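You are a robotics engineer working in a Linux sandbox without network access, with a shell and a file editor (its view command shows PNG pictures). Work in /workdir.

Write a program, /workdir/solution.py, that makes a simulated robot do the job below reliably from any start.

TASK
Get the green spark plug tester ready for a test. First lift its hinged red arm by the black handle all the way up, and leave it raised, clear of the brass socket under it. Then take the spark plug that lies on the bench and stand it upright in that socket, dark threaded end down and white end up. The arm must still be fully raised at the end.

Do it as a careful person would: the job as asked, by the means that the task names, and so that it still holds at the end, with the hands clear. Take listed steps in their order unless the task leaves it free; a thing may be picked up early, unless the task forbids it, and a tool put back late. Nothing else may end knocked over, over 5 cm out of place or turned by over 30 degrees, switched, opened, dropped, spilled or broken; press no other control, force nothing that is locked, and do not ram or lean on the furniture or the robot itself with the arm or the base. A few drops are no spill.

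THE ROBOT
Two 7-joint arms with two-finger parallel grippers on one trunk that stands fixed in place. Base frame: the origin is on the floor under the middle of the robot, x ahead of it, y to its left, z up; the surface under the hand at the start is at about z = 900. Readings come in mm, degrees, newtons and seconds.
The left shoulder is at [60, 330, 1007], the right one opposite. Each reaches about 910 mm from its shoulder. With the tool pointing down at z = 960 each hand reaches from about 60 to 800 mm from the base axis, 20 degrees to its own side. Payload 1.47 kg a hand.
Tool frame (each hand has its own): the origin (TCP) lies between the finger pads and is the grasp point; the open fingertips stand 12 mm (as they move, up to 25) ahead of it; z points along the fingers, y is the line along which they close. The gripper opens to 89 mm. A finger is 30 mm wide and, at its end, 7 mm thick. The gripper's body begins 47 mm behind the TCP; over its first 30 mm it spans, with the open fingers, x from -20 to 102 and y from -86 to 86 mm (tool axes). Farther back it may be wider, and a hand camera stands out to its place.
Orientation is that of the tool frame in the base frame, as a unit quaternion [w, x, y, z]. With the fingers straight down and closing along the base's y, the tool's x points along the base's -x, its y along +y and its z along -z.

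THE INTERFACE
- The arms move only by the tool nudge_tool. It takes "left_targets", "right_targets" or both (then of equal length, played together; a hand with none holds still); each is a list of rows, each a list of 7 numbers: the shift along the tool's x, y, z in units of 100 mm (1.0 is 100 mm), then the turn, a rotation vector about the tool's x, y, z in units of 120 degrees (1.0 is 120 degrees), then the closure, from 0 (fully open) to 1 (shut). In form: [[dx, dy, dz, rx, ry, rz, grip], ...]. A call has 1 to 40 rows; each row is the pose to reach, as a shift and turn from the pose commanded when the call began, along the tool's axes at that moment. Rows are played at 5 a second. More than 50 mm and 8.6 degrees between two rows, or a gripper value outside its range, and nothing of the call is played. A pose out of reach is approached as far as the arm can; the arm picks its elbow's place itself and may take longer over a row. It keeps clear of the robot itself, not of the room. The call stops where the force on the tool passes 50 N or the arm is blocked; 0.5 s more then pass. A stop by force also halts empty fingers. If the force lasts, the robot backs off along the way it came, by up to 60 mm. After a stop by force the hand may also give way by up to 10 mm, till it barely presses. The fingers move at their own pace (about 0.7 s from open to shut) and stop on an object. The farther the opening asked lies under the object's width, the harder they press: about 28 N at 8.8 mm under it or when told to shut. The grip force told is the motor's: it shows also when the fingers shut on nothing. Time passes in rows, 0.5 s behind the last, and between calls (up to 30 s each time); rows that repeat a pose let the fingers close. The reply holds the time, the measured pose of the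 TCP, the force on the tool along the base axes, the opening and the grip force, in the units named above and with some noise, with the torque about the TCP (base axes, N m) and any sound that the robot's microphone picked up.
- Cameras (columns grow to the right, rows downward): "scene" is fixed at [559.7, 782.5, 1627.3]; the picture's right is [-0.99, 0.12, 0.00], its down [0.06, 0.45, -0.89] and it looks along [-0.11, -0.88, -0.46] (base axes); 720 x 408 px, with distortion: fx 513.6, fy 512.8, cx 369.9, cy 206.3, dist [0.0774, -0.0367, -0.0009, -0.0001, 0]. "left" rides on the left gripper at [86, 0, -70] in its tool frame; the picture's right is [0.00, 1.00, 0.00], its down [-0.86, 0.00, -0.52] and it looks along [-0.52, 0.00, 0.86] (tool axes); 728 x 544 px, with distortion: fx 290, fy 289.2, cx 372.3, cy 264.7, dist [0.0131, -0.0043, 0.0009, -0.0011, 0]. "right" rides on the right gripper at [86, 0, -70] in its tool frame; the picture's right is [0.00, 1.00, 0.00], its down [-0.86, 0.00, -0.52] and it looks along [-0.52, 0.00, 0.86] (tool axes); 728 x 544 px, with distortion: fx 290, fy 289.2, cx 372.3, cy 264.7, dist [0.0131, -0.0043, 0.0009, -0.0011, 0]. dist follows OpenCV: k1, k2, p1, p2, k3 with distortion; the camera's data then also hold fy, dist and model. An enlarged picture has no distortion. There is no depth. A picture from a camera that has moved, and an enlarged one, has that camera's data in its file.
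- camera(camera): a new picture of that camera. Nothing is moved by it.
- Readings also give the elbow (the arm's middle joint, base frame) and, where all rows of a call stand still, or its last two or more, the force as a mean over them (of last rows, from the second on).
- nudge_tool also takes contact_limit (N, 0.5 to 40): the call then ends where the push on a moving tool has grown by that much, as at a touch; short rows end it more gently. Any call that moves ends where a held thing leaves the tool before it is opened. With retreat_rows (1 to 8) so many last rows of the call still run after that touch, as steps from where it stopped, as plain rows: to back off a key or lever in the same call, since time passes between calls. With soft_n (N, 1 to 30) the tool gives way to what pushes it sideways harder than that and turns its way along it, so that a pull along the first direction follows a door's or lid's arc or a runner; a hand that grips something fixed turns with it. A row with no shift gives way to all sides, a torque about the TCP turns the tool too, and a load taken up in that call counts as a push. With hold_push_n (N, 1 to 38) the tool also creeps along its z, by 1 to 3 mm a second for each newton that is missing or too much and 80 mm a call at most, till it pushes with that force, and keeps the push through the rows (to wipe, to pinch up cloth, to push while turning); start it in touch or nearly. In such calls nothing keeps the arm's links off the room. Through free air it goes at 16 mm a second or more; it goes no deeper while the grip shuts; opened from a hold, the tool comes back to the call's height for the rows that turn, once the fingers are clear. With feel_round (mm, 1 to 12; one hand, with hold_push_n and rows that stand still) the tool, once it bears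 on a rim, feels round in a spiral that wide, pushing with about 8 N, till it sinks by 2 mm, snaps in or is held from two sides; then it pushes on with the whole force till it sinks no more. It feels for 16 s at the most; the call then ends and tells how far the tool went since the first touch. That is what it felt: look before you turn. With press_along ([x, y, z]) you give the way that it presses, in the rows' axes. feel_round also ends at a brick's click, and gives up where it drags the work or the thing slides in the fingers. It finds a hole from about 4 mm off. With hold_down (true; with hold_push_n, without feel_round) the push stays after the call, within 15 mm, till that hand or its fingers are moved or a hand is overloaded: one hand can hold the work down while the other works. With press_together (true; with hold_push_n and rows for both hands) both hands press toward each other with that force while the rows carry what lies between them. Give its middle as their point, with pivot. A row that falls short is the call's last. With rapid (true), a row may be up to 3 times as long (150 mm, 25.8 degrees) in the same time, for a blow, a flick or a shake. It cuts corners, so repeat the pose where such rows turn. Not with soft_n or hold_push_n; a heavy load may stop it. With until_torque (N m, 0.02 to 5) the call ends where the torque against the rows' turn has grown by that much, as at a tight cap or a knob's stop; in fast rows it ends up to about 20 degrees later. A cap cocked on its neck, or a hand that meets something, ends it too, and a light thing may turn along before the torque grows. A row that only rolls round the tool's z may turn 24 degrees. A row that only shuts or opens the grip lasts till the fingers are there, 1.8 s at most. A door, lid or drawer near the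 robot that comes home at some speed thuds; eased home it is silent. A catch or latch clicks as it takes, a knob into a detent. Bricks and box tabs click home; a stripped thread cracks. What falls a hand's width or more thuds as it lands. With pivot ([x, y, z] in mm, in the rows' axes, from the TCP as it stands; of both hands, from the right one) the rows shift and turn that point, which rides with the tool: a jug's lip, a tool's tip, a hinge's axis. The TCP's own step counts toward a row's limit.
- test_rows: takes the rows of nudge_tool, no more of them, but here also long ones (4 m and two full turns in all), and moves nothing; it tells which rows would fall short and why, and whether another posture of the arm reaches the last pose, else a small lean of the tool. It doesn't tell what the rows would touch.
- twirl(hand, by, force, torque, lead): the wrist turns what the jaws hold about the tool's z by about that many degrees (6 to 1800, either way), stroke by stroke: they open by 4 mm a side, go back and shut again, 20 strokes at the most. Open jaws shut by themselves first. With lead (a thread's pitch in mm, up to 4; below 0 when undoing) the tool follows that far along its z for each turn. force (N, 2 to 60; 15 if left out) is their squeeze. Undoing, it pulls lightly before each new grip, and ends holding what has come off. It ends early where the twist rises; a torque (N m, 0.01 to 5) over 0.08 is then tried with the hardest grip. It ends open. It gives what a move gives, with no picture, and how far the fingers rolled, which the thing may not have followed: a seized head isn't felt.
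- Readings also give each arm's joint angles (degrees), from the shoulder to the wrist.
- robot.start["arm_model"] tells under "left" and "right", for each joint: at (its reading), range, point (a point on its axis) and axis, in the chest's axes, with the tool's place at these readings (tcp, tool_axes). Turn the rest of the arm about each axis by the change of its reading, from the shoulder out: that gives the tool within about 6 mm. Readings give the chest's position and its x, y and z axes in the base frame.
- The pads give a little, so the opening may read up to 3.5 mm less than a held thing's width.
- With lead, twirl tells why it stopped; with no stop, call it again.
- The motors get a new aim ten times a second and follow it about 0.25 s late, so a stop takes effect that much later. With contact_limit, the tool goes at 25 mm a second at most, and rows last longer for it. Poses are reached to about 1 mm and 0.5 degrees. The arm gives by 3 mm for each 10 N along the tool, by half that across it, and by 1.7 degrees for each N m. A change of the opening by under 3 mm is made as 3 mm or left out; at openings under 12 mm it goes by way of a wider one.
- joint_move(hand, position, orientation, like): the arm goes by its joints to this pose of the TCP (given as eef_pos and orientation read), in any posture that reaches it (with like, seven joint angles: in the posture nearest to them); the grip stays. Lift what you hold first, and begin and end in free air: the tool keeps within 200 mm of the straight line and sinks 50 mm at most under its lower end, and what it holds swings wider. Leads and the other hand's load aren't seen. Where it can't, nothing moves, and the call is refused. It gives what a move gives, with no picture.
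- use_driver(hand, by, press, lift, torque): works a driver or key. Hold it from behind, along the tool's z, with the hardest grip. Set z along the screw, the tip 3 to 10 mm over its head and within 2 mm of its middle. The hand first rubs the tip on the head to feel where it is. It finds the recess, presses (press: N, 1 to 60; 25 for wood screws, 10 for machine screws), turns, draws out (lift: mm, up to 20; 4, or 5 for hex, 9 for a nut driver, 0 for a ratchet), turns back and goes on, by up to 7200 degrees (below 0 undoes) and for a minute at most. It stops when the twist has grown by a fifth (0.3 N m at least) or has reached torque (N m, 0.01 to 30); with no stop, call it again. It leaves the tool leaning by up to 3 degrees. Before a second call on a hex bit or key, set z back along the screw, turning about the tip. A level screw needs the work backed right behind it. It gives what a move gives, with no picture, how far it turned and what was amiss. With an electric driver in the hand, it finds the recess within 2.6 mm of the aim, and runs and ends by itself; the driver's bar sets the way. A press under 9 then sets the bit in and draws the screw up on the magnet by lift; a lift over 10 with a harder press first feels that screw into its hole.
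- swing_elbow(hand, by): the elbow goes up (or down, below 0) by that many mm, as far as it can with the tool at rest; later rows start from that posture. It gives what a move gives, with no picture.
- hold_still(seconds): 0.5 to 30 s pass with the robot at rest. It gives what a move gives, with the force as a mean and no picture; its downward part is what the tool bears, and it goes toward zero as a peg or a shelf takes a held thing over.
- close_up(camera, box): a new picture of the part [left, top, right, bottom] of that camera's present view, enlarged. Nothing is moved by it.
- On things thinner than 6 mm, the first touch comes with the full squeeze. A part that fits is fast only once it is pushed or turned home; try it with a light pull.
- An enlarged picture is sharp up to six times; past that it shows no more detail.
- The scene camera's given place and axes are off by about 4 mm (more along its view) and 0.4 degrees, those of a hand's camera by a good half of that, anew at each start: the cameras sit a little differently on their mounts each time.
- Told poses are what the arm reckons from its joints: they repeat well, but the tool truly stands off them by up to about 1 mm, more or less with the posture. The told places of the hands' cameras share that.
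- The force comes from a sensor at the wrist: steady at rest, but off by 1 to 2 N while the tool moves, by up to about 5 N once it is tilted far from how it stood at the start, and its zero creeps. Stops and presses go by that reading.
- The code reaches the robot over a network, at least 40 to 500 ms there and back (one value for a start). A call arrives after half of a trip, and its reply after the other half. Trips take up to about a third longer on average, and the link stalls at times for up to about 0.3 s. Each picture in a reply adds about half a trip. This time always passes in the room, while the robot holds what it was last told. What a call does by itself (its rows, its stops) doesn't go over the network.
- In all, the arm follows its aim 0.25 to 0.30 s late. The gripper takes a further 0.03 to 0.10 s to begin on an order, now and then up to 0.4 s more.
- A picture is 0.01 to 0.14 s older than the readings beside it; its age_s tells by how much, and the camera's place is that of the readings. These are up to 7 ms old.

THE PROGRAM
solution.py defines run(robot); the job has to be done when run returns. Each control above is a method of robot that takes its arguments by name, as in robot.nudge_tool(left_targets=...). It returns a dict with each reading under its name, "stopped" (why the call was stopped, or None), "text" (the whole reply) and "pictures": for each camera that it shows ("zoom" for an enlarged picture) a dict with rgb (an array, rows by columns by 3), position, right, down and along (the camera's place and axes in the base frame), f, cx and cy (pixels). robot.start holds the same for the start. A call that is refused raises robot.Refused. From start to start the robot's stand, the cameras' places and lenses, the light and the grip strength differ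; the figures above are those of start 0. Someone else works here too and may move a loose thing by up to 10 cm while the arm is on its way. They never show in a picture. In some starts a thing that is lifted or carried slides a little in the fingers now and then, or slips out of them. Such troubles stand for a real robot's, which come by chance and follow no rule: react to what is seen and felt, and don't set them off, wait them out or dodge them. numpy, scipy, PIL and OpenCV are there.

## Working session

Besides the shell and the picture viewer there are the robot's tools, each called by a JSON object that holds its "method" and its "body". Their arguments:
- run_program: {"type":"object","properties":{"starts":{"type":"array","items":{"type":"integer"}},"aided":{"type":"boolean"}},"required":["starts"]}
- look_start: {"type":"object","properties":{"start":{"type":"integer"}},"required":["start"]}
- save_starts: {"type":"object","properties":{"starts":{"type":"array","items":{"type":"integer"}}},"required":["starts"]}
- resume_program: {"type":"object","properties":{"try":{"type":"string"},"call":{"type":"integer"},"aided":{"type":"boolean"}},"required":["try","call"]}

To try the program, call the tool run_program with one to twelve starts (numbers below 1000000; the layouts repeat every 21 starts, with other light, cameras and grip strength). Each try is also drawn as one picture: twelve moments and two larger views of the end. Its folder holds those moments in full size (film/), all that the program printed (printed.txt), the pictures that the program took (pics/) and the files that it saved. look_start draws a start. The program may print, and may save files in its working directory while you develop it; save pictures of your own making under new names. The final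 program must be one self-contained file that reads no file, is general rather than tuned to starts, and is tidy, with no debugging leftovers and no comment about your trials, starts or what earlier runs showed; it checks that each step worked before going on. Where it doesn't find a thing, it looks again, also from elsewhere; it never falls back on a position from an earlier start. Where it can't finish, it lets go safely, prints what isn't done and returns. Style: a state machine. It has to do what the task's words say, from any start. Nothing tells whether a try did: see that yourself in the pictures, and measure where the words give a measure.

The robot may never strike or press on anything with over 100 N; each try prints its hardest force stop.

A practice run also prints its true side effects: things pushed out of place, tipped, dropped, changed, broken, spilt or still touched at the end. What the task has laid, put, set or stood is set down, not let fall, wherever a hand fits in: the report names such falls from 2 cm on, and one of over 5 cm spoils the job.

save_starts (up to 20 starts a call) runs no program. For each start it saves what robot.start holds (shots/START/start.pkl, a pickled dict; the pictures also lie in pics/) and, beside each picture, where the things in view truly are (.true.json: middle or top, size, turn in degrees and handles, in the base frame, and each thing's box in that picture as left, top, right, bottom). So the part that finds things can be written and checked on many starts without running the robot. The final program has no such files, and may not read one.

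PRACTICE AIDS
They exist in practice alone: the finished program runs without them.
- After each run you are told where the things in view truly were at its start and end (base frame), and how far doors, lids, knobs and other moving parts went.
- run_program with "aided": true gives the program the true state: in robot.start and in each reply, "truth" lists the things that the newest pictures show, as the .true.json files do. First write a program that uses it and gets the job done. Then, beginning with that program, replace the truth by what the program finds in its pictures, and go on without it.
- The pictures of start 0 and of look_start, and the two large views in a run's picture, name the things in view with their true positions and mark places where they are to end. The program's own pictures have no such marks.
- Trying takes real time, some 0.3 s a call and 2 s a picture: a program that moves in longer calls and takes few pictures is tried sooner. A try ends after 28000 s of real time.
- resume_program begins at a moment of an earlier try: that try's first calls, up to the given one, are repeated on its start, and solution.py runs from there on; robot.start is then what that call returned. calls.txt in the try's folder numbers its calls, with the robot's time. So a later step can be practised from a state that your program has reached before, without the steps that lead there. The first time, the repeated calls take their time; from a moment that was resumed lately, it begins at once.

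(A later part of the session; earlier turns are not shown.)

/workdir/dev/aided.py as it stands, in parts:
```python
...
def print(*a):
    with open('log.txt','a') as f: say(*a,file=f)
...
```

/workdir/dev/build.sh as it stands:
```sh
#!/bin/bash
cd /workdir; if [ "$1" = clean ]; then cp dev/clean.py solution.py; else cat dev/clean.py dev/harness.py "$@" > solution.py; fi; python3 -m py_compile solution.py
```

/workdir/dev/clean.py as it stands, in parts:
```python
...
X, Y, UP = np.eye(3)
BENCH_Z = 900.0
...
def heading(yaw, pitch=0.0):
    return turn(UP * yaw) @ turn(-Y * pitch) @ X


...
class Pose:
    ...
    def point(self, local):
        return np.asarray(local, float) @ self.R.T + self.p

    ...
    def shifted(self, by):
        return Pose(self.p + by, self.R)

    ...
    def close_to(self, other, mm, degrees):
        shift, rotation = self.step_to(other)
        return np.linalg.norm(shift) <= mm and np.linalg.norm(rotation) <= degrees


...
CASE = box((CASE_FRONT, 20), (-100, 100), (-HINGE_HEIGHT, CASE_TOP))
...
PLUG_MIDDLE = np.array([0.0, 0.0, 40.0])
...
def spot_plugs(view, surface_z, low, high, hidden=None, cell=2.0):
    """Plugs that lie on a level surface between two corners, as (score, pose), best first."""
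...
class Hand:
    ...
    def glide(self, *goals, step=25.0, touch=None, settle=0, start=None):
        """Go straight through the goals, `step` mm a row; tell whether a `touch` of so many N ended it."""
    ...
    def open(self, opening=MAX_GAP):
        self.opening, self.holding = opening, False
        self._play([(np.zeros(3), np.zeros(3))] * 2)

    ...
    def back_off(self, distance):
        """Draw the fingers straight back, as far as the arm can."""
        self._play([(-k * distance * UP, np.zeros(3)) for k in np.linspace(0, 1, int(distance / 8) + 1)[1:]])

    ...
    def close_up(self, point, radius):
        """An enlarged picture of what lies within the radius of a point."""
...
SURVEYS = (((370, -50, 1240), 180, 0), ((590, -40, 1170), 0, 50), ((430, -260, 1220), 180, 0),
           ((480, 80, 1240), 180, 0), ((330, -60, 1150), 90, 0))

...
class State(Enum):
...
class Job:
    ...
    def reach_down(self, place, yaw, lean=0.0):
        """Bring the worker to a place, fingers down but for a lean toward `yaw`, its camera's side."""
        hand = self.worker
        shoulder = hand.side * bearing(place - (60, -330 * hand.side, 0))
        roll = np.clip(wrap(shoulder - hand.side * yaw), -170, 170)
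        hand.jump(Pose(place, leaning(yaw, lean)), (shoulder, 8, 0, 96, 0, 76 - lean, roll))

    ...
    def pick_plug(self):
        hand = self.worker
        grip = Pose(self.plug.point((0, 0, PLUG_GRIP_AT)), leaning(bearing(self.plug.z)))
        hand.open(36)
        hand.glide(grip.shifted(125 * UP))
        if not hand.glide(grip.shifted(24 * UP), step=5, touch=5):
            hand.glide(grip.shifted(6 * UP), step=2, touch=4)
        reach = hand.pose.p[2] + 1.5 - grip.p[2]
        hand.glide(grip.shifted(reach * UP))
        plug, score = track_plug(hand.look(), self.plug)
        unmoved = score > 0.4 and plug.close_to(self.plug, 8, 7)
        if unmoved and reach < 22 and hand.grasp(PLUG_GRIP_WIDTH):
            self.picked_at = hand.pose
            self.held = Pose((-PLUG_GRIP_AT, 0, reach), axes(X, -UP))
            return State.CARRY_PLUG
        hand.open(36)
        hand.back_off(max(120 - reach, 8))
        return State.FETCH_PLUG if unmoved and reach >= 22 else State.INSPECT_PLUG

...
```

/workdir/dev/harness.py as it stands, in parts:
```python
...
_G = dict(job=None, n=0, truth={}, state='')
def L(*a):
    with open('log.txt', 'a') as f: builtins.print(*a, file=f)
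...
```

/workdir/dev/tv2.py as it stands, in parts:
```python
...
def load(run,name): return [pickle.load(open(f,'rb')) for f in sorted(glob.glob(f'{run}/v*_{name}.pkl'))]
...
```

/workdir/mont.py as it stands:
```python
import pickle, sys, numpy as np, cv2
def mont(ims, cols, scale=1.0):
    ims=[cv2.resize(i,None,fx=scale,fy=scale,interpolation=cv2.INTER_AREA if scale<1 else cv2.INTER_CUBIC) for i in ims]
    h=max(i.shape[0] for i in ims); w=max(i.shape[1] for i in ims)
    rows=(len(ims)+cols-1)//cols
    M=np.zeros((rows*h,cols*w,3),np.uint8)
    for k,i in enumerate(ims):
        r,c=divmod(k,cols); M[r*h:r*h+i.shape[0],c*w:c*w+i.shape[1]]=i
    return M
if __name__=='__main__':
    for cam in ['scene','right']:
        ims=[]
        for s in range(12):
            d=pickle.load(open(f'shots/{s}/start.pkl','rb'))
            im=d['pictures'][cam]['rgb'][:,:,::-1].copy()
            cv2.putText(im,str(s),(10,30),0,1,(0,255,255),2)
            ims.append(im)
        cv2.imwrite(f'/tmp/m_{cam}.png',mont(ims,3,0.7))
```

```bash
cd /workdir; awk '/STRESS -350/{f=1} f' runs/014_start4/log.txt | cut -c1-200 | sed -n 76,175p; python3 - <<'E'
import json,glob
for s in range(21):
    fs=glob.glob(f'shots/{s}/pics/*scene.true.json')
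    if not fs: continue
    d=json.load(open(fs[0]))
    d = d if isinstance(d,list) else d.get('things', d)
    print(s, [(t['name'],t.get('centre'),t.get('yaw')) for t in d if 'plug' in t['name']][:4])
E
```

```text
 488.8   jump l [369.5, 50.6, 1239.2] F [-0.3, -0.7, -0.2] gap 35.6 [39, -2, 3, 73, 0, 109, -138]  plug [358.0, -199.0, 909.0] 110.0 90 arm 95.0 
         pic v41 left  plug [358.0, -199.0, 909.0] 110.0 90 arm 95.0
      spot 0.86 [ 355.5 -198.5  909. ] -158 | 0.85 [ 860.6 -556.8  909. ] 94 | 0.69 [555.8 424.8 909. ] 173
      spot 0.72 [ 903.6  -83.5 1027. ] 174
 496.0   jump l [590.1, 39.9, 1170.7] F [-0.4, -0.1, -0.6] gap 35.6 [-3, -4, 37, 107, -39, 39, 58]  plug [358.0, -199.0, 909.0] 110.0 90 arm 95.0 
         pic v42 left  plug [358.0, -199.0, 909.0] 110.0 90 arm 95.0
      spot 0.57 [420.3 268.8 909. ] 75 | 0.56 [ 419.2 -207.1  909. ] -76 | 0.48 [422.4 -26.2 909. ] 81
      spot 
 503.7   jump l [430.1, 260.0, 1220.0] F [-0.2, -0.4, 0.1] gap 35.6 [17, -12, -5, 88, -1, 105, -168]  plug [358.0, -199.0, 909.0] 110.0 90 arm 95.0 
         pic v43 left  plug [358.0, -199.0, 909.0] 110.0 90 arm 95.0
      spot 0.76 [946.4 533.4 909. ] -148 | 0.74 [928.9 525.7 909. ] 19 | 0.64 [564.4 427.5 909. ] -168
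      spot 0.62 [ 894.   -80.3 1027. ] 132 | 0.53 [ 859.1  -63.  1027. ] -23 | 0.42 [ 816.1   12.2 1027. ] -63
   REFUSED it found no way there; nothing moved
 508.9   rows l [466.4, 5.9, 1232.3] F [0.2, -0.6, -0.3] gap 35.6 [37, 32, 5, 24, -3, 124, -140]  plug [358.0, -199.0, 909.0] 110.0 90 arm 95.0 
RECOVER
 509.9   rows l [466.6, 6.6, 1233.2] F [-0.3, -0.3, -0.1] gap 35.6 [37, 33, 5, 23, -3, 124, -140]  plug [358.0, -199.0, 909.0] 110.0 90 arm 95.0 
FIND_PLUG
 511.9   jump l [369.5, 50.2, 1239.9] F [-0.5, -0.5, 0.1] gap 35.6 [40, -2, 2, 73, 0, 109, -138]  plug [358.0, -199.0, 909.0] 110.0 90 arm 95.0 
         pic v44 left  plug [358.0, -199.0, 909.0] 110.0 90 arm 95.0
      spot 0.88 [ 860.  -556.2  909. ] 93 | 0.85 [ 355.5 -198.4  909. ] -158 | 0.68 [555.8 424.7 909. ] 173
      spot 
 517.1   jump l [517.7, 301.1, 1257.5] F [-1.1, -0.3, -1.0] gap 35.6 [-11, -34, -5, 137, 97, 55, -106]  plug [358.0, -199.0, 909.0] 110.0 90 arm 95.0 
FETCH_PLUG
 519.5   jump r [780.4, -547.2, 1057.9] F [-12.7, 12.2, 16.9] gap 33.2 [-21, 29, 4, 82, 19, 29, -33]  plug [358.0, -199.0, 909.0] 110.0 90 arm 95.0 
RECOVER
 521.9   rows r [739.9, -556.4, 1082.5] F [-0.9, -1.0, -1.3] gap 35.2 [-25, 21, 5, 88, 23, 34, -36]  plug [358.0, -199.0, 909.0] 110.0 90 arm 95.0 
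FIND_PLUG
 524.8   jump r [369.9, -48.9, 1239.5] F [-0.8, 0.9, -0.2] gap 35.2 [34, -2, 8, 73, 0, 109, -138]  plug [358.0, -199.0, 909.0] 110.0 90 arm 95.0 
         pic v45 right  plug [358.0, -199.0, 909.0] 110.0 90 arm 95.0
      spot 0.91 [ 360.4 -199.9  909. ] -154 | 0.65 [ 379.5 -200.2  909. ] -171 | 0.61 [609.9 563.2 909. ] -152
      spot 0.42 [ 727.5   80.  1027. ] -170
INSPECT_PLUG
 534.6   jump r [395.8, -182.2, 1039.4] F [-0.4, 0.4, -0.2] gap 35.6 [-2, -24, 21, 126, 9, 76, 169]  plug [358.0, -199.0, 909.0] 110.0 90 arm 95.0 
         pic v46 right  plug [358.0, -199.0, 909.0] 110.0 90 arm 95.0
      spot 1.02 [ 361.  -198.4  909. ] -154 | 0.61 [ 344.8 -210.4  909. ] 32 | 0.38 [ 258.2 -149.2  909. ] 102
      spot 
PICK_PLUG
 536.9   rows r [395.7, -182.1, 1039.4] F [-0.6, 0.4, -0.2] gap 35.2 [-2, -24, 21, 126, 9, 76, 170]  plug [358.0, -199.0, 909.0] 110.0 90 arm 95.0 
 538.2   rows r [342.0, -208.1, 1033.0] F [-0.7, 0.6, -0.3] gap 35.2 [0, -36, 18, 136, 11, 79, 166]  plug [358.0, -199.0, 909.0] 110.0 90 arm 95.0 
 543.2   rows r [341.3, -208.9, 933.8] F [-0.7, 0.3, -0.1] gap 35.2 [1, -33, 21, 151, 13, 61, 167]  plug [358.0, -199.0, 909.0] 110.0 90 arm 95.0 
 545.4   rows r [341.1, -207.6, 924.7] F [-0.8, 0.3, 0.6] gap 35.6 [1, -32, 21, 152, 13, 59, 167]  plug [358.0, -199.0, 909.0] 110.0 90 arm 95.0 stopped in row 7 (right hand): the force on the tool ch
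 546.3   rows r [341.2, -209.1, 925.9] F [-0.7, 0.6, -0.3] gap 35.2 [1, -32, 21, 152, 13, 60, 166]  plug [358.0, -199.0, 909.0] 110.0 90 arm 95.0 
         pic v47 right  plug [358.0, -199.0, 909.0] 110.0 90 arm 95.0
      fit 4 0.73 [ 400.1 -186.6  909. ] d [ 3.  -5.6  0. ] turn [-6.5  0.   0. ]
 548.6   rows r [341.2, -209.0, 925.8] F [-0.5, 0.4, -0.2] gap 11.6 [1, -32, 21, 152, 13, 60, 166]  plug [359.0, -200.0, 909.0] 116.0 90 arm 95.0 
STRESS -200 0 -90
 550.6   rows r [341.1, -208.3, 1026.3] F [-0.6, 0.6, -1.1] gap 11.6 [0, -36, 18, 137, 11, 78, 166]  plug [359.0, -200.0, 1010.0] 116.0 90 arm 95.0 
 552.5   jump r [504.2, -20.5, 1065.2] F [-0.4, 0.4, -0.5] gap 11.6 [34, 13, 1, 85, 0, 82, 125]  plug [504.0, -1.0, 1049.0] -180.0 90 arm 95.0 
 558.9   rows r [504.9, -21.0, 925.7] F [-0.5, 0.6, -0.6] gap 11.6 [33, 16, 2, 104, 0, 60, 125]  plug [505.0, -2.0, 909.0] 180.0 90 arm 95.0 
 560.3   rows r [504.8, -21.0, 925.7] F [-0.4, 0.5, -0.4] gap 35.6 [33, 16, 2, 104, 0, 61, 125]  plug [505.0, -2.0, 909.0] -180.0 90 arm 95.0 
 562.4   rows r [504.6, -20.9, 986.4] F [-0.7, 0.5, -0.4] gap 35.6 [33, 13, 2, 97, 0, 70, 125]  plug [505.0, -2.0, 909.0] -180.0 90 arm 95.0 
FIND_PLUG
 568.5   jump r [369.7, -50.3, 1239.6] F [-0.7, 0.6, -0.5] gap 35.2 [30, -2, 12, 73, 0, 109, -138]  plug [505.0, -2.0, 909.0] -180.0 90 arm 95.0 
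         pic v48 right  plug [505.0, -2.0, 909.0] -180.0 90 arm 95.0
      spot 1.21 [505.8  -3.1 909. ] -89 | 0.66 [505.  -35.6 909. ] 83 | 0.61 [ 610.9 -531.6  909. ] 135
      spot 
INSPECT_PLUG
 576.5   jump r [505.8, 36.8, 1039.2] F [-0.8, 0.7, -0.2] gap 35.2 [46, 20, -8, 79, 3, 81, 127]  plug [505.0, -2.0, 909.0] -180.0 90 arm 95.0 
         pic v49 right  plug [505.0, -2.0, 909.0] -180.0 90 arm 95.0
      spot 1.00 [509.2   1.1 909. ] -95 | 0.62 [506.8 -30.9 909. ] 92
      spot 
PICK_PLUG
 578.3   rows r [505.6, 36.8, 1039.3] F [-0.5, 0.7, -0.3] gap 35.2 [46, 20, -8, 79, 3, 81, 127]  plug [505.0, -2.0, 909.0] -180.0 90 arm 95.0 
 579.7   rows r [506.7, -20.2, 1033.5] F [-0.9, 0.2, -0.3] gap 35.2 [44, 13, -11, 90, 2, 77, 129]  plug [505.0, -2.0, 909.0] -180.0 90 arm 95.0 
 584.6   rows r [506.4, -21.8, 933.1] F [-0.6, 0.4, -0.1] gap 35.2 [44, 16, -10, 103, 3, 62, 128]  plug [505.0, -2.0, 909.0] -180.0 90 arm 95.0 
 587.0   rows r [507.6, -21.0, 924.8] F [-0.7, 0.3, 0.2] gap 35.2 [44, 16, -10, 103, 3, 61, 128]  plug [505.0, -2.0, 909.0] -180.0 90 arm 95.0 stopped in row 8 (right hand): the force on the tool chan
 587.9   rows r [506.2, -20.6, 925.6] F [-0.5, 0.5, -0.1] gap 35.6 [44, 16, -10, 104, 3, 60, 128]  plug [505.0, -2.0, 909.0] -180.0 90 arm 95.0 
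         pic v50 right  plug [505.0, -2.0, 909.0] -180.0 90 arm 95.0
      fit 4 0.68 [506.9  41.8 909. ] d [-6.1  0.8  0. ] turn [5.4 0.  0. ]
 590.0   rows r [506.5, -20.6, 925.7] F [-0.5, 0.4, -0.3] gap 11.6 [44, 16, -10, 104, 3, 60, 128]  plug [508.0, -2.0, 909.0] 175.0 90 arm 95.0 
CARRY_PLUG
 591.8   rows r [506.4, -21.6, 1025.5] F [-0.4, 0.3, -0.9] gap 11.6 [43, 13, -10, 92, 2, 76, 128]  plug [509.0, -3.0, 1009.0] 175.0 90 arm 95.0 
 594.3   rows r [506.5, -21.3, 1025.6] F [-0.6, 0.4, -0.6] gap 11.6 [38, 13, -4, 92, 1, 76, 69]  plug [491.0, -11.0, 1009.0] -125.0 90 arm 95.0 
 596.9   rows r [506.1, -21.6, 1025.9] F [-0.7, 0.2, -1.0] gap 11.6 [33, 12, 2, 92, 0, 76, 10]  plug [489.0, -30.0, 1009.0] -65.0 90 arm 95.0 
 601.2   jump r [509.7, -28.9, 1098.0] F [-1.5, -1.6, -2.6] gap 11.6 [-3, -18, 28, 142, 143, 47, -144]  plug [520.0, -17.0, 1079.0] 21.0 0 arm 95.0 
 604.4   rows l [654.1, 97.4, 1129.0] F [-1.3, 0.1, -0.7] gap 35.6 [-1, 1, 19, 116, 128, 28, -135]  plug [520.0, -17.0, 1079.0] 21.0 0 arm 95.0 
 606.7   rows r [641.6, -152.3, 1108.3] F [-1.0, -1.5, -2.2] gap 11.6 [-13, 2, 16, 124, 118, 56, -135]  plug [652.0, -140.0, 1089.0] 21.0 1 arm 95.0 
         pic v51 right  plug [652.0, -140.0, 1089.0] 21.0 1 arm 95.0
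      fit 1 0.76 [ 658.  -130.8 1050.9] d [5.  8.2 4.5] turn [0. 0. 0.]
      fit 2 0.89 [ 772.1    6.1 1015.4] d [ 2.5  3.7 -2.6] turn [0. 0. 0.]
 610.1   rows r [759.6, -12.0, 1135.3] F [-1.3, -1.7, -2.3] gap 11.6 [3, 28, 21, 85, 118, 32, -133]  plug [770.0, 0.0, 1116.0] 21.0 0 arm 95.0 
ALIGN_PLUG
         pic v52 left  plug [770.0, 1.0, 1116.0] 21.0 0 arm 95.0
      fit 2 0.94 [ 765.6    0.7 1023.8] d [-4.7 -1.1  5.8] turn [0. 0. 0.]
      fit 3 0.56 [ 766.4    0.8 1079.2] d [0.5 0.6 0. ] turn [-0.   0.8  0. ]
      held [-62.    0.   18.1] tilt -0.8 socket [ 770.3    1.8 1018. ]
SEAT_PLUG
 614.2   rows r [759.1, -10.8, 1086.0] F [-1.2, -1.5, -2.4] gap 11.6 [1, 31, 23, 88, 121, 34, -140]  plug [769.0, 1.0, 1067.0] 21.0 0 arm 95.0 
 617.1   rows r [759.5, -10.9, 1079.2] F [-0.7, -0.9, -1.0] gap 11.6 [1, 32, 23, 88, 122, 35, -141]  plug [770.0, 1.0, 1060.0] 21.0 0 arm 95.0 stopped in row 11 (right hand): the force on the tool cha
 618.7   rows r [759.5, -10.9, 1079.3] F [-1.6, -1.7, -1.9] gap 39.6 [1, 32, 23, 88, 122, 35, -141]  plug [770.0, 1.0, 1060.0] 21.0 0 arm 95.0 
 620.5   rows r [734.2, -42.9, 1079.3] F [-1.1, -1.7, -2.2] gap 39.6 [-3, 25, 23, 98, 123, 40, -142]  plug [770.0, 1.0, 1060.0] 21.0 0 arm 95.0 
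CHECK_PLUG
 622.3   rows r [673.6, -113.0, 1118.4] F [-1.7, -1.5, -2.4] gap 39.2 [-11, 8, 20, 115, 120, 49, -135]  plug [770.0, 1.0, 1060.0] 21.0 0 arm 95.0 
 623.8   rows r [673.9, -112.8, 1118.9] F [-1.3, -1.8, -2.0] gap 88.8 [-11, 8, 20, 115, 120, 49, -135]  plug [770.0, 1.0, 1060.0] 21.0 0 arm 95.0 
 624.8   rows l [653.9, 97.6, 1128.1] F [-0.7, -0.1, -0.8] gap 35.6 [-1, 1, 19, 116, 128, 28, -135]  plug [770.0, 1.0, 1060.0] 21.0 0 arm 95.0 
         pic v53 right  plug [770.0, 1.0, 1060.0] 21.0 0 arm 95.0
      fit 2 0.82 [ 766.5   -0.9 1020.3] d [-3.8 -2.7  2.3] turn [0. 0. 0.]
      fit 2 0.79 [ 766.5   -0.8 1019.7] d [-0.1  0.  -6.7] turn [-0.2 -0.2  0. ]
         pic v54 left  plug [770.0, 1.0, 1060.0] 21.0 0 arm 95.0
      fit 2 0.83 [ 764.3    1.4 1025.1] d [-6.  -0.4  7.1] turn [0. 0. 0.]
0 [('plug lead arm', [742.0, 0.0, 1108.0], None), ('spark plug', [350.0, 40.0, 909.0], 0.0), ('plug tester socket', None, -90.0)]
1 [('plug lead arm', [792.0, 0.0, 1108.0], None), ('spark plug', [400.0, 40.0, 909.0], 0.0), ('plug tester socket', None, -90.0)]
2 [('plug lead arm', [792.0, -50.0, 1108.0], None), ('spark plug', [400.0, -10.0, 909.0], 0.0), ('plug tester socket', None, -90.0)]
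3 [('plug lead arm', [742.0, 0.0, 1108.0], None), ('spark plug', [350.0, 40.0, 909.0], 0.0), ('plug tester socket', None, -90.0)]
4 [('plug lead arm', [792.0, 0.0, 1108.0], None), ('spark plug', [400.0, 40.0, 909.0], 0.0), ('plug tester socket', None, -90.0)]
5 [('plug lead arm', [792.0, -50.0, 1108.0], None), ('spark plug', [400.0, -10.0, 909.0], 0.0), ('plug tester socket', None, -90.0)]
6 [('plug lead arm', [742.0, 0.0, 1108.0], None), ('spark plug', [350.0, 40.0, 909.0], 0.0), ('plug tester socket', None, -90.0)]
7 [('plug lead arm', [792.0, 0.0, 1108.0], None), ('spark plug', [400.0, 40.0, 909.0], 0.0), ('plug tester socket', None, -90.0)]
8 [('plug lead arm', [792.0, -50.0, 1108.0], None), ('spark plug', [400.0, -10.0, 909.0], 0.0), ('plug tester socket', None, -90.0)]
9 [('plug lead arm', [742.0, 0.0, 1108.0], None), ('spark plug', [350.0, 40.0, 909.0], 0.0), ('plug tester socket', None, -90.0)]
10 [('plug lead arm', [792.0, 0.0, 1108.0], None), ('spark plug', [400.0, 40.0, 909.0], 0.0), ('plug tester socket', None, -90.0)]
11 [('plug lead arm', [792.0, -50.0, 1108.0], None), ('spark plug', [400.0, -10.0, 909.0], 0.0), ('plug tester socket', None, -90.0)]
12 [('plug lead arm', [792.0, 0.0, 1108.0], None), ('spark plug', [400.0, 40.0, 909.0], 0.0), ('plug tester socket', None, -90.0)]
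13 [('plug lead arm', [792.0, -50.0, 1108.0], None), ('spark plug', [400.0, -10.0, 909.0], 0.0), ('plug tester socket', None, -90.0)]
14 [('plug lead arm', [792.0, 0.0, 1108.0], None), ('spark plug', [400.0, 40.0, 909.0], 0.0), ('plug tester socket', None, -90.0)]
15 [('plug lead arm', [792.0, -50.0, 1108.0], None), ('spark plug', [400.0, -10.0, 909.0], 0.0), ('plug tester socket', None, -90.0)]
16 [('plug lead arm', [792.0, -50.0, 1108.0], None), ('spark plug', [400.0, -10.0, 909.0], 0.0), ('plug tester socket', None, -90.0)]
17 [('plug lead arm', [792.0, -50.0, 1108.0], None), ('spark plug', [400.0, -10.0, 909.0], 0.0), ('plug tester socket', None, -90.0)]
18 [('plug lead arm', [792.0, -50.0, 1108.0], None), ('spark plug', [400.0, -10.0, 909.0], 0.0), ('plug tester socket', None, -90.0)]
19 [('plug lead arm', [792.0, -50.0, 1108.0], None), ('spark plug', [400.0, -10.0, 909.0], 0.0), ('plug tester socket', None, -90.0)]
20 [('plug lead arm', [792.0, -50.0, 1108.0], None), ('spark plug', [400.0, -10.0, 909.0], 0.0), ('plug tester socket', None, -90.0)]
```

```bash
cd /workdir; cat dev/showv.py; python3 dev/showv.py /tmp/a.png 2 1.0 runs/014_start4/v16*.pkl runs/014_start4/v17*.pkl runs/014_start4/v29*.pkl runs/014_start4/v18*.pkl
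```

```text
import sys,pickle,cv2,numpy as np,os
sys.path.insert(0,'/workdir')
from mont import mont
out,cols,scale=sys.argv[1],int(sys.argv[2]),float(sys.argv[3])
ims=[]
for f in sys.argv[4:]:
    r=pickle.load(open(f,'rb')); im=r['pic']['rgb'][:,:,::-1].copy()
    cv2.putText(im,f.split('/')[-2][4:]+' '+os.path.basename(f)[:-4]+' '+r['hand'][0],(8,30),0,0.9,(0,255,255),2); ims.append(im)
cv2.imwrite(out,mont(ims,cols,scale))
```

View /tmp/a.png

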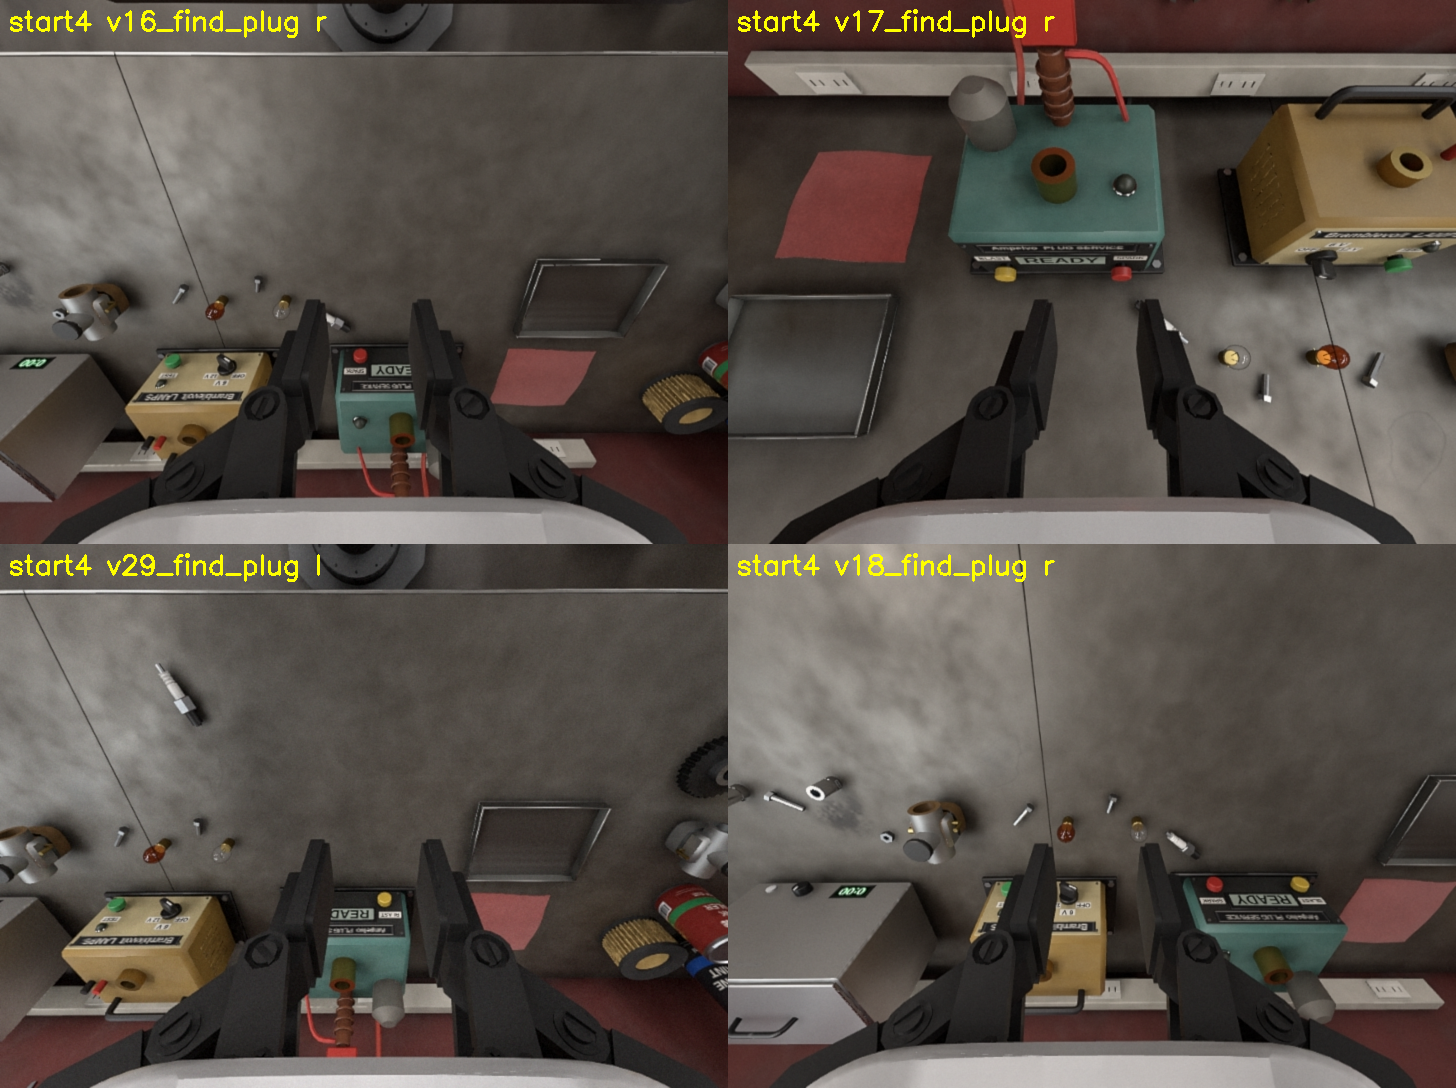

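```bash
cd /workdir; cat > dev/collect.py <<'E'

# Practice only: collect survey and zoom pictures of the plug at random places.
def hook(job):
    rng = np.random.default_rng(int(abs(job.robot.start['right_eef_pos'][1]) * 10) + int(job.robot.start['pictures']['scene']['f'] * 10))
    n = [0]
    def grip_handle():
        job.arm_raised = True
        return State.FIND_PLUG
    job.grip_handle = grip_handle
    def plugs_in(view, low=(180, -560), high=(950, 560)):
        case = job.tester.point(CASE)
        found = spot_plugs(view, BENCH_Z, low, high, hidden=case)
        found += spot_plugs(view, case[:, 2].max(), case.min(0), case.max(0))
        found = sorted(found, key=lambda item: -item[0])
        true = np.array(_G['truth']['spark plug']['centre'])
        out = []; seen = []
        for score, pose in found:
            m = pose.point(PLUG_MIDDLE)
            if any(np.linalg.norm(m - s) < 45 for s in seen) or len(seen) >= (3 if _G['state'] == 'FIND_PLUG' else 1): continue
            seen.append(m)
            job.worker.close_up(m, 70)
            pickle.dump(dict(score=score, p=pose.p, R=pose.R, true=_G['truth']['spark plug'], n=_G['n'], state=_G['state']), open(f"c{_G['n']:03d}.pkl", 'wb'))
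            if np.linalg.norm(m - true) < 15: out.append(pose)
        return out
    job.plugs_in = plugs_in
    def carry():
        h = job.worker; n[0] += 1
        job.visits.clear(); job.false_plugs.clear()
        if n[0] > 5:
            h.open(36); h.back_off(60); job.plug_stands = True; return State.DONE
        mid = np.array([rng.uniform(290, 520), h.side * rng.uniform(-230, 130), 0]); yaw = rng.uniform(-180, 180)
        L('STRESS', mid, yaw)
        h.glide(h.pose.shifted(100 * UP), step=20)
        z = job.picked_at.p[2]
        job.reach_down(np.array([*(mid + 22 * heading(yaw))[:2], z + 60]), yaw)
        h.glide(h.pose.shifted(-60 * UP), step=5, touch=4)
        h.open(36); h.back_off(60); h.open()
        return State.FIND_PLUG
    job.carry_plug = carry
E
python3 - <<'E'
import re
s=open('/workdir/dev/clean.py').read()
s=s.replace("""           ((480, 80, 1240), 180, 0), ((330, -60, 1150), 90, 0))""","""           ((330, -60, 1150), 90, 0))""")
s=s.replace("plug.close_to(self.plug, 8, 7)","plug.close_to(self.plug, 10, 11)")
open('/workdir/dev/clean.py','w').write(s)
E
dev/build.sh dev/collect.py
```

```text
(no output)
```

{"method": "run_program", "body": {"starts": [0,2,3,5,7,10,13,17], "aided": true}}

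```text
start 0: the program ran to its end; ended at 220 s after 127 calls; force stops 0; side effects: plug tester lead was not taken as far as it goes; picture: runs/015_start0/film.png
truly, at the start (base frame, mm): plug lead arm middle [742.0, 0.0, 1108.0], turned to -0.0 degrees (shut 0.0, open 95.0); spark plug middle [350.0, 40.0, 909.0], turned 0.0 degrees; plug tester socket top [720.0, 0.0, 1020.0], turned -90.0 degrees
truly, at the end (base frame, mm): plug lead arm middle [742.0, 0.0, 1108.0], turned to -0.0 degrees (shut 0.0, open 95.0); spark plug middle [344.0, 32.0, 909.0], turned -47.0 degrees; plug tester socket top [720.0, 0.0, 1020.0], turned -90.0 degrees; plug blast button middle [647.0, 70.0, 945.0], slid to -0.0 (shut 0.0, open 5.0); spark test button middle [647.0, -70.0, 945.0], slid to -0.0 (shut 0.0, open 5.0); tail bulb middle [550.0, -200.0, 925.0], turned 0.0 degrees; bolt middle [516.0, -241.0, 906.0], turned -16.0 degrees; steel parts tray middle [550.0, 320.0, 910.0], turned -90.0 degrees; amber bulb middle [550.0, -310.0, 925.0], turned 0.0 degrees; tank sealer tin middle [823.0, 316.0, 1500.0], turned -83.0 degrees; carburettor middle [533.0, 581.0, 941.0], turned -91.0 degrees; gearwheel middle [409.0, 556.0, 914.0], turned 107.0 degrees
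truly, parts that move: plug lead arm turns from 0 (shut) to 95 (open) degrees: -0 at the start, -0 to -0 on the way, -0 at the end; plug blast button slides from 0 (shut) to 5 (open) mm: -0 at the start, -0 to -0 on the way, -0 at the end; spark test button slides from 0 (shut) to 5 (open) mm: -0 at the start, -0 to -0 on the way, -0 at the end; bulb tester dial turns from 0 (shut) to 120 (open) degrees: 0 at the start, 0 to 0 on the way, 0 at the end; bulb test button slides from 0 (shut) to 5 (open) mm: -0 at the start, -0 to -0 on the way, -0 at the end
Done: the arm is fully raised and the spark plug stands in the socket.
find_tester measure_arm find inspect pick find inspect pick find inspect pick find inspect pick find inspect pick find inspect pick 220

start 2: the program ran to its end; ended at 240 s after 127 calls; force stops 0; side effects: plug tester lead was not taken as far as it goes; picture: runs/015_start2/film.png
truly, at the start (base frame, mm): plug lead arm middle [792.0, -50.0, 1108.0], turned to -0.0 degrees (shut 0.0, open 95.0); spark plug middle [400.0, -10.0, 909.0], turned 0.0 degrees; plug tester socket top [770.0, -50.0, 1020.0], turned -90.0 degrees; ball bearing middle [369.0, 507.0, 907.0], turned 147.0 degrees; gearwheel middle [459.0, 506.0, 914.0], turned 107.0 degrees; steel parts tray middle [600.0, 270.0, 910.0], turned -90.0 degrees; carburettor middle [583.0, 531.0, 941.0], turned -91.0 degrees
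truly, at the end (base frame, mm): plug lead arm middle [792.0, -50.0, 1108.0], turned to -0.0 degrees (shut 0.0, open 95.0); spark plug middle [487.0, -186.0, 909.0], turned 112.0 degrees; plug tester socket top [770.0, -50.0, 1020.0], turned -90.0 degrees; tail bulb middle [600.0, -250.0, 925.0], turned 0.0 degrees; bolt middle [566.0, -291.0, 906.0], turned -16.0 degrees; amber bulb middle [600.0, -360.0, 925.0], turned 0.0 degrees; spark test button middle [697.0, -120.0, 945.0], slid to -0.0 (shut 0.0, open 5.0); bolt middle [587.0, -429.0, 906.0], turned -40.0 degrees; bulb tester dial middle [706.0, -360.0, 955.0], turned to 0.0 degrees (shut 0.0, open 120.0); plug blast button middle [697.0, 20.0, 945.0], slid to -0.0 (shut 0.0, open 5.0); steel parts tray middle [600.0, 270.0, 910.0], turned -90.0 degrees; tank sealer tin middle [873.0, 266.0, 1500.0], turned -83.0 degrees; carburettor middle [583.0, 531.0, 941.0], turned -91.0 degrees; gearwheel middle [459.0, 506.0, 914.0], turned 107.0 degrees
truly, parts that move: plug lead arm turns from 0 (shut) to 95 (open) degrees: -0 at the start, -0 to -0 on the way, -0 at the end; plug blast button slides from 0 (shut) to 5 (open) mm: -0 at the start, -0 to -0 on the way, -0 at the end; spark test button slides from 0 (shut) to 5 (open) mm: -0 at the start, -0 to -0 on the way, -0 at the end; bulb tester dial turns from 0 (shut) to 120 (open) degrees: 0 at the start, 0 to 0 on the way, 0 at the end; bulb test button slides from 0 (shut) to 5 (open) mm: -0 at the start, -0 to -0 on the way, -0 at the end
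Done: the arm is fully raised and the spark plug stands in the socket.
find_tester measure_arm find inspect pick find inspect pick find inspect pick find inspect pick find inspect pick find inspect pick 240

start 3: the program ran to its end; ended at 271 s after 134 calls; force stops 0; side effects: plug tester lead was not taken as far as it goes; picture: runs/015_start3/film.png
truly, at the start (base frame, mm): plug lead arm middle [742.0, 0.0, 1108.0], turned to -0.0 degrees (shut 0.0, open 95.0); spark plug middle [350.0, 40.0, 909.0], turned 0.0 degrees; plug tester socket top [720.0, 0.0, 1020.0], turned -90.0 degrees
truly, at the end (base frame, mm): plug lead arm middle [742.0, 0.0, 1108.0], turned to -0.0 degrees (shut 0.0, open 95.0); spark plug middle [329.0, 35.0, 909.0], turned -111.0 degrees; plug tester socket top [720.0, 0.0, 1020.0], turned -90.0 degrees; plug blast button middle [647.0, 70.0, 945.0], slid to -0.0 (shut 0.0, open 5.0); tail bulb middle [550.0, -200.0, 925.0], turned 0.0 degrees; bolt middle [516.0, -241.0, 906.0], turned -16.0 degrees; spark test button middle [647.0, -70.0, 945.0], slid to -0.0 (shut 0.0, open 5.0); steel parts tray middle [550.0, 320.0, 910.0], turned -90.0 degrees; tank sealer tin middle [823.0, 316.0, 1500.0], turned -83.0 degrees; carburettor middle [533.0, 581.0, 941.0], turned -91.0 degrees; amber bulb middle [550.0, -310.0, 925.0], turned 0.0 degrees; gearwheel middle [409.0, 556.0, 914.0], turned 107.0 degrees
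truly, parts that move: plug lead arm turns from 0 (shut) to 95 (open) degrees: -0 at the start, -0 to -0 on the way, -0 at the end; plug blast button slides from 0 (shut) to 5 (open) mm: -0 at the start, -0 to -0 on the way, -0 at the end; spark test button slides from 0 (shut) to 5 (open) mm: -0 at the start, -0 to -0 on the way, -0 at the end; bulb tester dial turns from 0 (shut) to 120 (open) degrees: 0 at the start, 0 to 0 on the way, 0 at the end; bulb test button slides from 0 (shut) to 5 (open) mm: -0 at the start, -0 to -0 on the way, -0 at the end
CARRY_PLUG: slipped 
CARRY_PLUG: slipped 
Done: the arm is fully raised and the spark plug stands in the socket.
find_tester measure_arm find inspect pick find inspect pick find inspect pick recover find inspect pick recover find inspect pick inspect inspect pick find inspect pick 271

start 5: the program ran to its end; ended at 196 s after 125 calls; force stops 0; side effects: plug tester lead was not taken as far as it goes; picture: runs/015_start5/film.png
truly, at the start (base frame, mm): plug lead arm middle [792.0, -50.0, 1108.0], turned to -0.0 degrees (shut 0.0, open 95.0); spark plug middle [400.0, -10.0, 909.0], turned 0.0 degrees; plug tester socket top [770.0, -50.0, 1020.0], turned -90.0 degrees
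truly, at the end (base frame, mm): plug lead arm middle [792.0, -50.0, 1108.0], turned to -0.0 degrees (shut 0.0, open 95.0); spark plug middle [492.0, -172.0, 909.0], turned 113.0 degrees; plug tester socket top [770.0, -50.0, 1020.0], turned -90.0 degrees; tail bulb middle [600.0, -250.0, 925.0], turned 0.0 degrees; bolt middle [566.0, -291.0, 906.0], turned -16.0 degrees; amber bulb middle [600.0, -360.0, 925.0], turned 0.0 degrees; spark test button middle [697.0, -120.0, 945.0], slid to -0.0 (shut 0.0, open 5.0); bolt middle [587.0, -429.0, 906.0], turned -40.0 degrees; bulb tester dial middle [706.0, -360.0, 955.0], turned to 0.0 degrees (shut 0.0, open 120.0); plug blast button middle [697.0, 20.0, 945.0], slid to -0.0 (shut 0.0, open 5.0); steel parts tray middle [600.0, 270.0, 910.0], turned -90.0 degrees; bulb test button middle [707.0, -460.0, 945.0], slid to -0.0 (shut 0.0, open 5.0); gummed carburettor middle [590.0, -550.0, 941.0], turned 90.0 degrees; tank sealer tin middle [873.0, 266.0, 1500.0], turned -83.0 degrees; carburettor middle [583.0, 531.0, 941.0], turned -91.0 degrees; gearwheel middle [459.0, 506.0, 914.0], turned 107.0 degrees
truly, parts that move: plug lead arm turns from 0 (shut) to 95 (open) degrees: -0 at the start, -0 to -0 on the way, -0 at the end; plug blast button slides from 0 (shut) to 5 (open) mm: -0 at the start, -0 to -0 on the way, -0 at the end; spark test button slides from 0 (shut) to 5 (open) mm: -0 at the start, -0 to -0 on the way, -0 at the end; bulb tester dial turns from 0 (shut) to 120 (open) degrees: 0 at the start, 0 to 0 on the way, 0 at the end; bulb test button slides from 0 (shut) to 5 (open) mm: -0 at the start, -0 to -0 on the way, -0 at the end
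CARRY_PLUG: slipped 
Done: the arm is fully raised and the spark plug stands in the socket.
find_tester measure_arm find inspect pick find inspect pick find inspect pick recover find inspect pick find inspect pick find inspect pick 196

start 7: the program ran to its end; ended at 259 s after 127 calls; force stops 0; side effects: plug tester lead was not taken as far as it goes; picture: runs/015_start7/film.png
truly, at the start (base frame, mm): plug lead arm middle [792.0, 0.0, 1108.0], turned to -0.0 degrees (shut 0.0, open 95.0); spark plug middle [400.0, 40.0, 909.0], turned 0.0 degrees; plug tester socket top [770.0, 0.0, 1020.0], turned -90.0 degrees
truly, at the end (base frame, mm): plug lead arm middle [792.0, 0.0, 1108.0], turned to -0.0 degrees (shut 0.0, open 95.0); spark plug middle [520.0, 123.0, 909.0], turned -118.0 degrees; plug tester socket top [770.0, 0.0, 1020.0], turned -90.0 degrees; plug blast button middle [697.0, 70.0, 945.0], slid to -0.0 (shut 0.0, open 5.0); steel parts tray middle [600.0, 320.0, 910.0], turned -90.0 degrees; spark test button middle [697.0, -70.0, 945.0], slid to -0.0 (shut 0.0, open 5.0); tail bulb middle [600.0, -200.0, 925.0], turned 0.0 degrees; red bench rag middle [822.0, 313.0, 901.0], its own corners [[729.0, 224.0, 901.0], [906.0, 219.0, 902.0], [913.0, 396.0, 901.0], [736.0, 402.0, 901.0]], 100% lying open; bolt middle [566.0, -241.0, 906.0], turned -16.0 degrees; tank sealer tin middle [873.0, 316.0, 1500.0], turned -83.0 degrees; carburettor middle [583.0, 581.0, 941.0], turned -91.0 degrees; amber bulb middle [600.0, -310.0, 925.0], turned 0.0 degrees; gearwheel middle [459.0, 556.0, 914.0], turned 107.0 degrees
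truly, parts that move: plug lead arm turns from 0 (shut) to 95 (open) degrees: -0 at the start, -0 to -0 on the way, -0 at the end; plug blast button slides from 0 (shut) to 5 (open) mm: -0 at the start, -0 to -0 on the way, -0 at the end; spark test button slides from 0 (shut) to 5 (open) mm: -0 at the start, -0 to -0 on the way, -0 at the end; bulb tester dial turns from 0 (shut) to 120 (open) degrees: 0 at the start, 0 to 0 on the way, 0 at the end; bulb test button slides from 0 (shut) to 5 (open) mm: -0 at the start, -0 to -0 on the way, -0 at the end
Done: the arm is fully raised and the spark plug stands in the socket.
find_tester measure_arm find inspect pick find inspect pick find inspect pick find inspect pick find inspect pick find inspect pick 259

start 10: the program ran to its end; ended at 218 s after 127 calls; force stops 0; side effects: plug tester lead was not taken as far as it goes; picture: runs/015_start10/film.png
truly, at the start (base frame, mm): plug lead arm middle [792.0, 0.0, 1108.0], turned to -0.0 degrees (shut 0.0, open 95.0); spark plug middle [400.0, 40.0, 909.0], turned 0.0 degrees; plug tester socket top [770.0, 0.0, 1020.0], turned -90.0 degrees
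truly, at the end (base frame, mm): plug lead arm middle [792.0, 0.0, 1108.0], turned to -0.0 degrees (shut 0.0, open 95.0); spark plug middle [370.0, -203.0, 909.0], turned -118.0 degrees; plug tester socket top [770.0, 0.0, 1020.0], turned -90.0 degrees; bolt middle [566.0, -241.0, 906.0], turned -16.0 degrees; tail bulb middle [600.0, -200.0, 925.0], turned 0.0 degrees; amber bulb middle [600.0, -310.0, 925.0], turned 0.0 degrees; bolt middle [587.0, -379.0, 906.0], turned -40.0 degrees; bulb tester dial middle [706.0, -310.0, 955.0], turned to 0.0 degrees (shut 0.0, open 120.0); spark test button middle [697.0, -70.0, 945.0], slid to -0.0 (shut 0.0, open 5.0); gummed carburettor middle [590.0, -500.0, 941.0], turned 90.0 degrees; steel parts tray middle [600.0, 320.0, 910.0], turned -90.0 degrees; bulb test button middle [707.0, -410.0, 945.0], slid to -0.0 (shut 0.0, open 5.0); plug blast button middle [697.0, 70.0, 945.0], slid to -0.0 (shut 0.0, open 5.0); tank sealer tin middle [873.0, 316.0, 1500.0], turned -83.0 degrees; carburettor middle [583.0, 581.0, 941.0], turned -91.0 degrees; gearwheel middle [459.0, 556.0, 914.0], turned 107.0 degrees
truly, parts that move: plug lead arm turns from 0 (shut) to 95 (open) degrees: -0 at the start, -0 to -0 on the way, -0 at the end; plug blast button slides from 0 (shut) to 5 (open) mm: -0 at the start, -0 to -0 on the way, -0 at the end; spark test button slides from 0 (shut) to 5 (open) mm: -0 at the start, -0 to -0 on the way, -0 at the end; bulb tester dial turns from 0 (shut) to 120 (open) degrees: 0 at the start, 0 to 0 on the way, 0 at the end; bulb test button slides from 0 (shut) to 5 (open) mm: -0 at the start, -0 to -0 on the way, -0 at the end
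Done: the arm is fully raised and the spark plug stands in the socket.
find_tester measure_arm find inspect pick find inspect pick find inspect pick find inspect pick find inspect pick find inspect pick 218

start 13: the program ran to its end; ended at 244 s after 127 calls; force stops 0; side effects: plug tester lead was not taken as far as it goes; picture: runs/015_start13/film.png
truly, at the start (base frame, mm): plug lead arm middle [792.0, -50.0, 1108.0], turned to -0.0 degrees (shut 0.0, open 95.0); spark plug middle [400.0, -10.0, 909.0], turned 0.0 degrees; plug tester socket top [770.0, -50.0, 1020.0], turned -90.0 degrees; gearwheel middle [459.0, 506.0, 914.0], turned 107.0 degrees; steel parts tray middle [600.0, 270.0, 910.0], turned -90.0 degrees; ball bearing middle [369.0, 507.0, 907.0], turned 147.0 degrees; carburettor middle [583.0, 531.0, 941.0], turned -91.0 degrees
truly, at the end (base frame, mm): plug lead arm middle [792.0, -50.0, 1108.0], turned to -0.0 degrees (shut 0.0, open 95.0); spark plug middle [443.0, -119.0, 909.0], turned -44.0 degrees; plug tester socket top [770.0, -50.0, 1020.0], turned -90.0 degrees; tail bulb middle [600.0, -250.0, 925.0], turned 0.0 degrees; bolt middle [566.0, -291.0, 906.0], turned -16.0 degrees; spark test button middle [697.0, -120.0, 945.0], slid to -0.0 (shut 0.0, open 5.0); plug blast button middle [697.0, 20.0, 945.0], slid to -0.0 (shut 0.0, open 5.0); amber bulb middle [600.0, -360.0, 925.0], turned 0.0 degrees; bolt middle [587.0, -429.0, 906.0], turned -40.0 degrees; steel parts tray middle [600.0, 270.0, 910.0], turned -90.0 degrees; tank sealer tin middle [873.0, 266.0, 1500.0], turned -83.0 degrees; carburettor middle [583.0, 531.0, 941.0], turned -91.0 degrees; gearwheel middle [459.0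, 506.0, 914.0], turned 107.0 degrees
truly, parts that move: plug lead arm turns from 0 (shut) to 95 (open) degrees: -0 at the start, -0 to -0 on the way, -0 at the end; plug blast button slides from 0 (shut) to 5 (open) mm: -0 at the start, -0 to -0 on the way, -0 at the end; spark test button slides from 0 (shut) to 5 (open) mm: -0 at the start, -0 to -0 on the way, -0 at the end; bulb tester dial turns from 0 (shut) to 120 (open) degrees: 0 at the start, 0 to 0 on the way, 0 at the end; bulb test button slides from 0 (shut) to 5 (open) mm: -0 at the start, -0 to -0 on the way, -0 at the end
Done: the arm is fully raised and the spark plug stands in the socket.
find_tester measure_arm find inspect pick find inspect pick find inspect pick find inspect pick find inspect pick find inspect pick 244

start 17: the program ran to its end; ended at 270 s after 127 calls; force stops 0; side effects: plug tester lead was not taken as far as it goes; picture: runs/015_start17/film.png
truly, at the start (base frame, mm): plug lead arm middle [792.0, -50.0, 1108.0], turned to -0.0 degrees (shut 0.0, open 95.0); spark plug middle [400.0, -10.0, 909.0], turned 0.0 degrees; plug tester socket top [770.0, -50.0, 1020.0], turned -90.0 degrees
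truly, at the end (base frame, mm): plug lead arm middle [792.0, -50.0, 1108.0], turned to -0.0 degrees (shut 0.0, open 95.0); spark plug middle [518.0, 94.0, 909.0], turned -49.0 degrees; plug tester socket top [770.0, -50.0, 1020.0], turned -90.0 degrees; plug blast button middle [697.0, 20.0, 945.0], slid to -0.0 (shut 0.0, open 5.0); steel parts tray middle [600.0, 270.0, 910.0], turned -90.0 degrees; spark test button middle [697.0, -120.0, 945.0], slid to -0.0 (shut 0.0, open 5.0); red bench rag middle [822.0, 263.0, 901.0], its own corners [[729.0, 174.0, 901.0], [906.0, 169.0, 902.0], [913.0, 346.0, 901.0], [736.0, 352.0, 901.0]], 100% lying open; tail bulb middle [600.0, -250.0, 925.0], turned 0.0 degrees; bolt middle [566.0, -291.0, 906.0], turned -16.0 degrees; gearwheel middle [459.0, 506.0, 914.0], turned 107.0 degrees; carburettor middle [583.0, 531.0, 941.0], turned -91.0 degrees; ball bearing middle [369.0, 507.0, 907.0], turned 147.0 degrees; tank sealer tin middle [873.0, 266.0, 1500.0], turned -83.0 degrees
truly, parts that move: plug lead arm turns from 0 (shut) to 95 (open) degrees: -0 at the start, -0 to -0 on the way, -0 at the end; plug blast button slides from 0 (shut) to 5 (open) mm: -0 at the start, -0 to -0 on the way, -0 at the end; spark test button slides from 0 (shut) to 5 (open) mm: -0 at the start, -0 to -0 on the way, -0 at the end; bulb tester dial turns from 0 (shut) to 120 (open) degrees: 0 at the start, 0 to 0 on the way, 0 at the end; bulb test button slides from 0 (shut) to 5 (open) mm: -0 at the start, -0 to -0 on the way, -0 at the end
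Done: the arm is fully raised and the spark plug stands in the socket.
find_tester measure_arm find inspect pick find inspect pick find inspect pick find inspect pick find inspect pick find inspect pick 270
```

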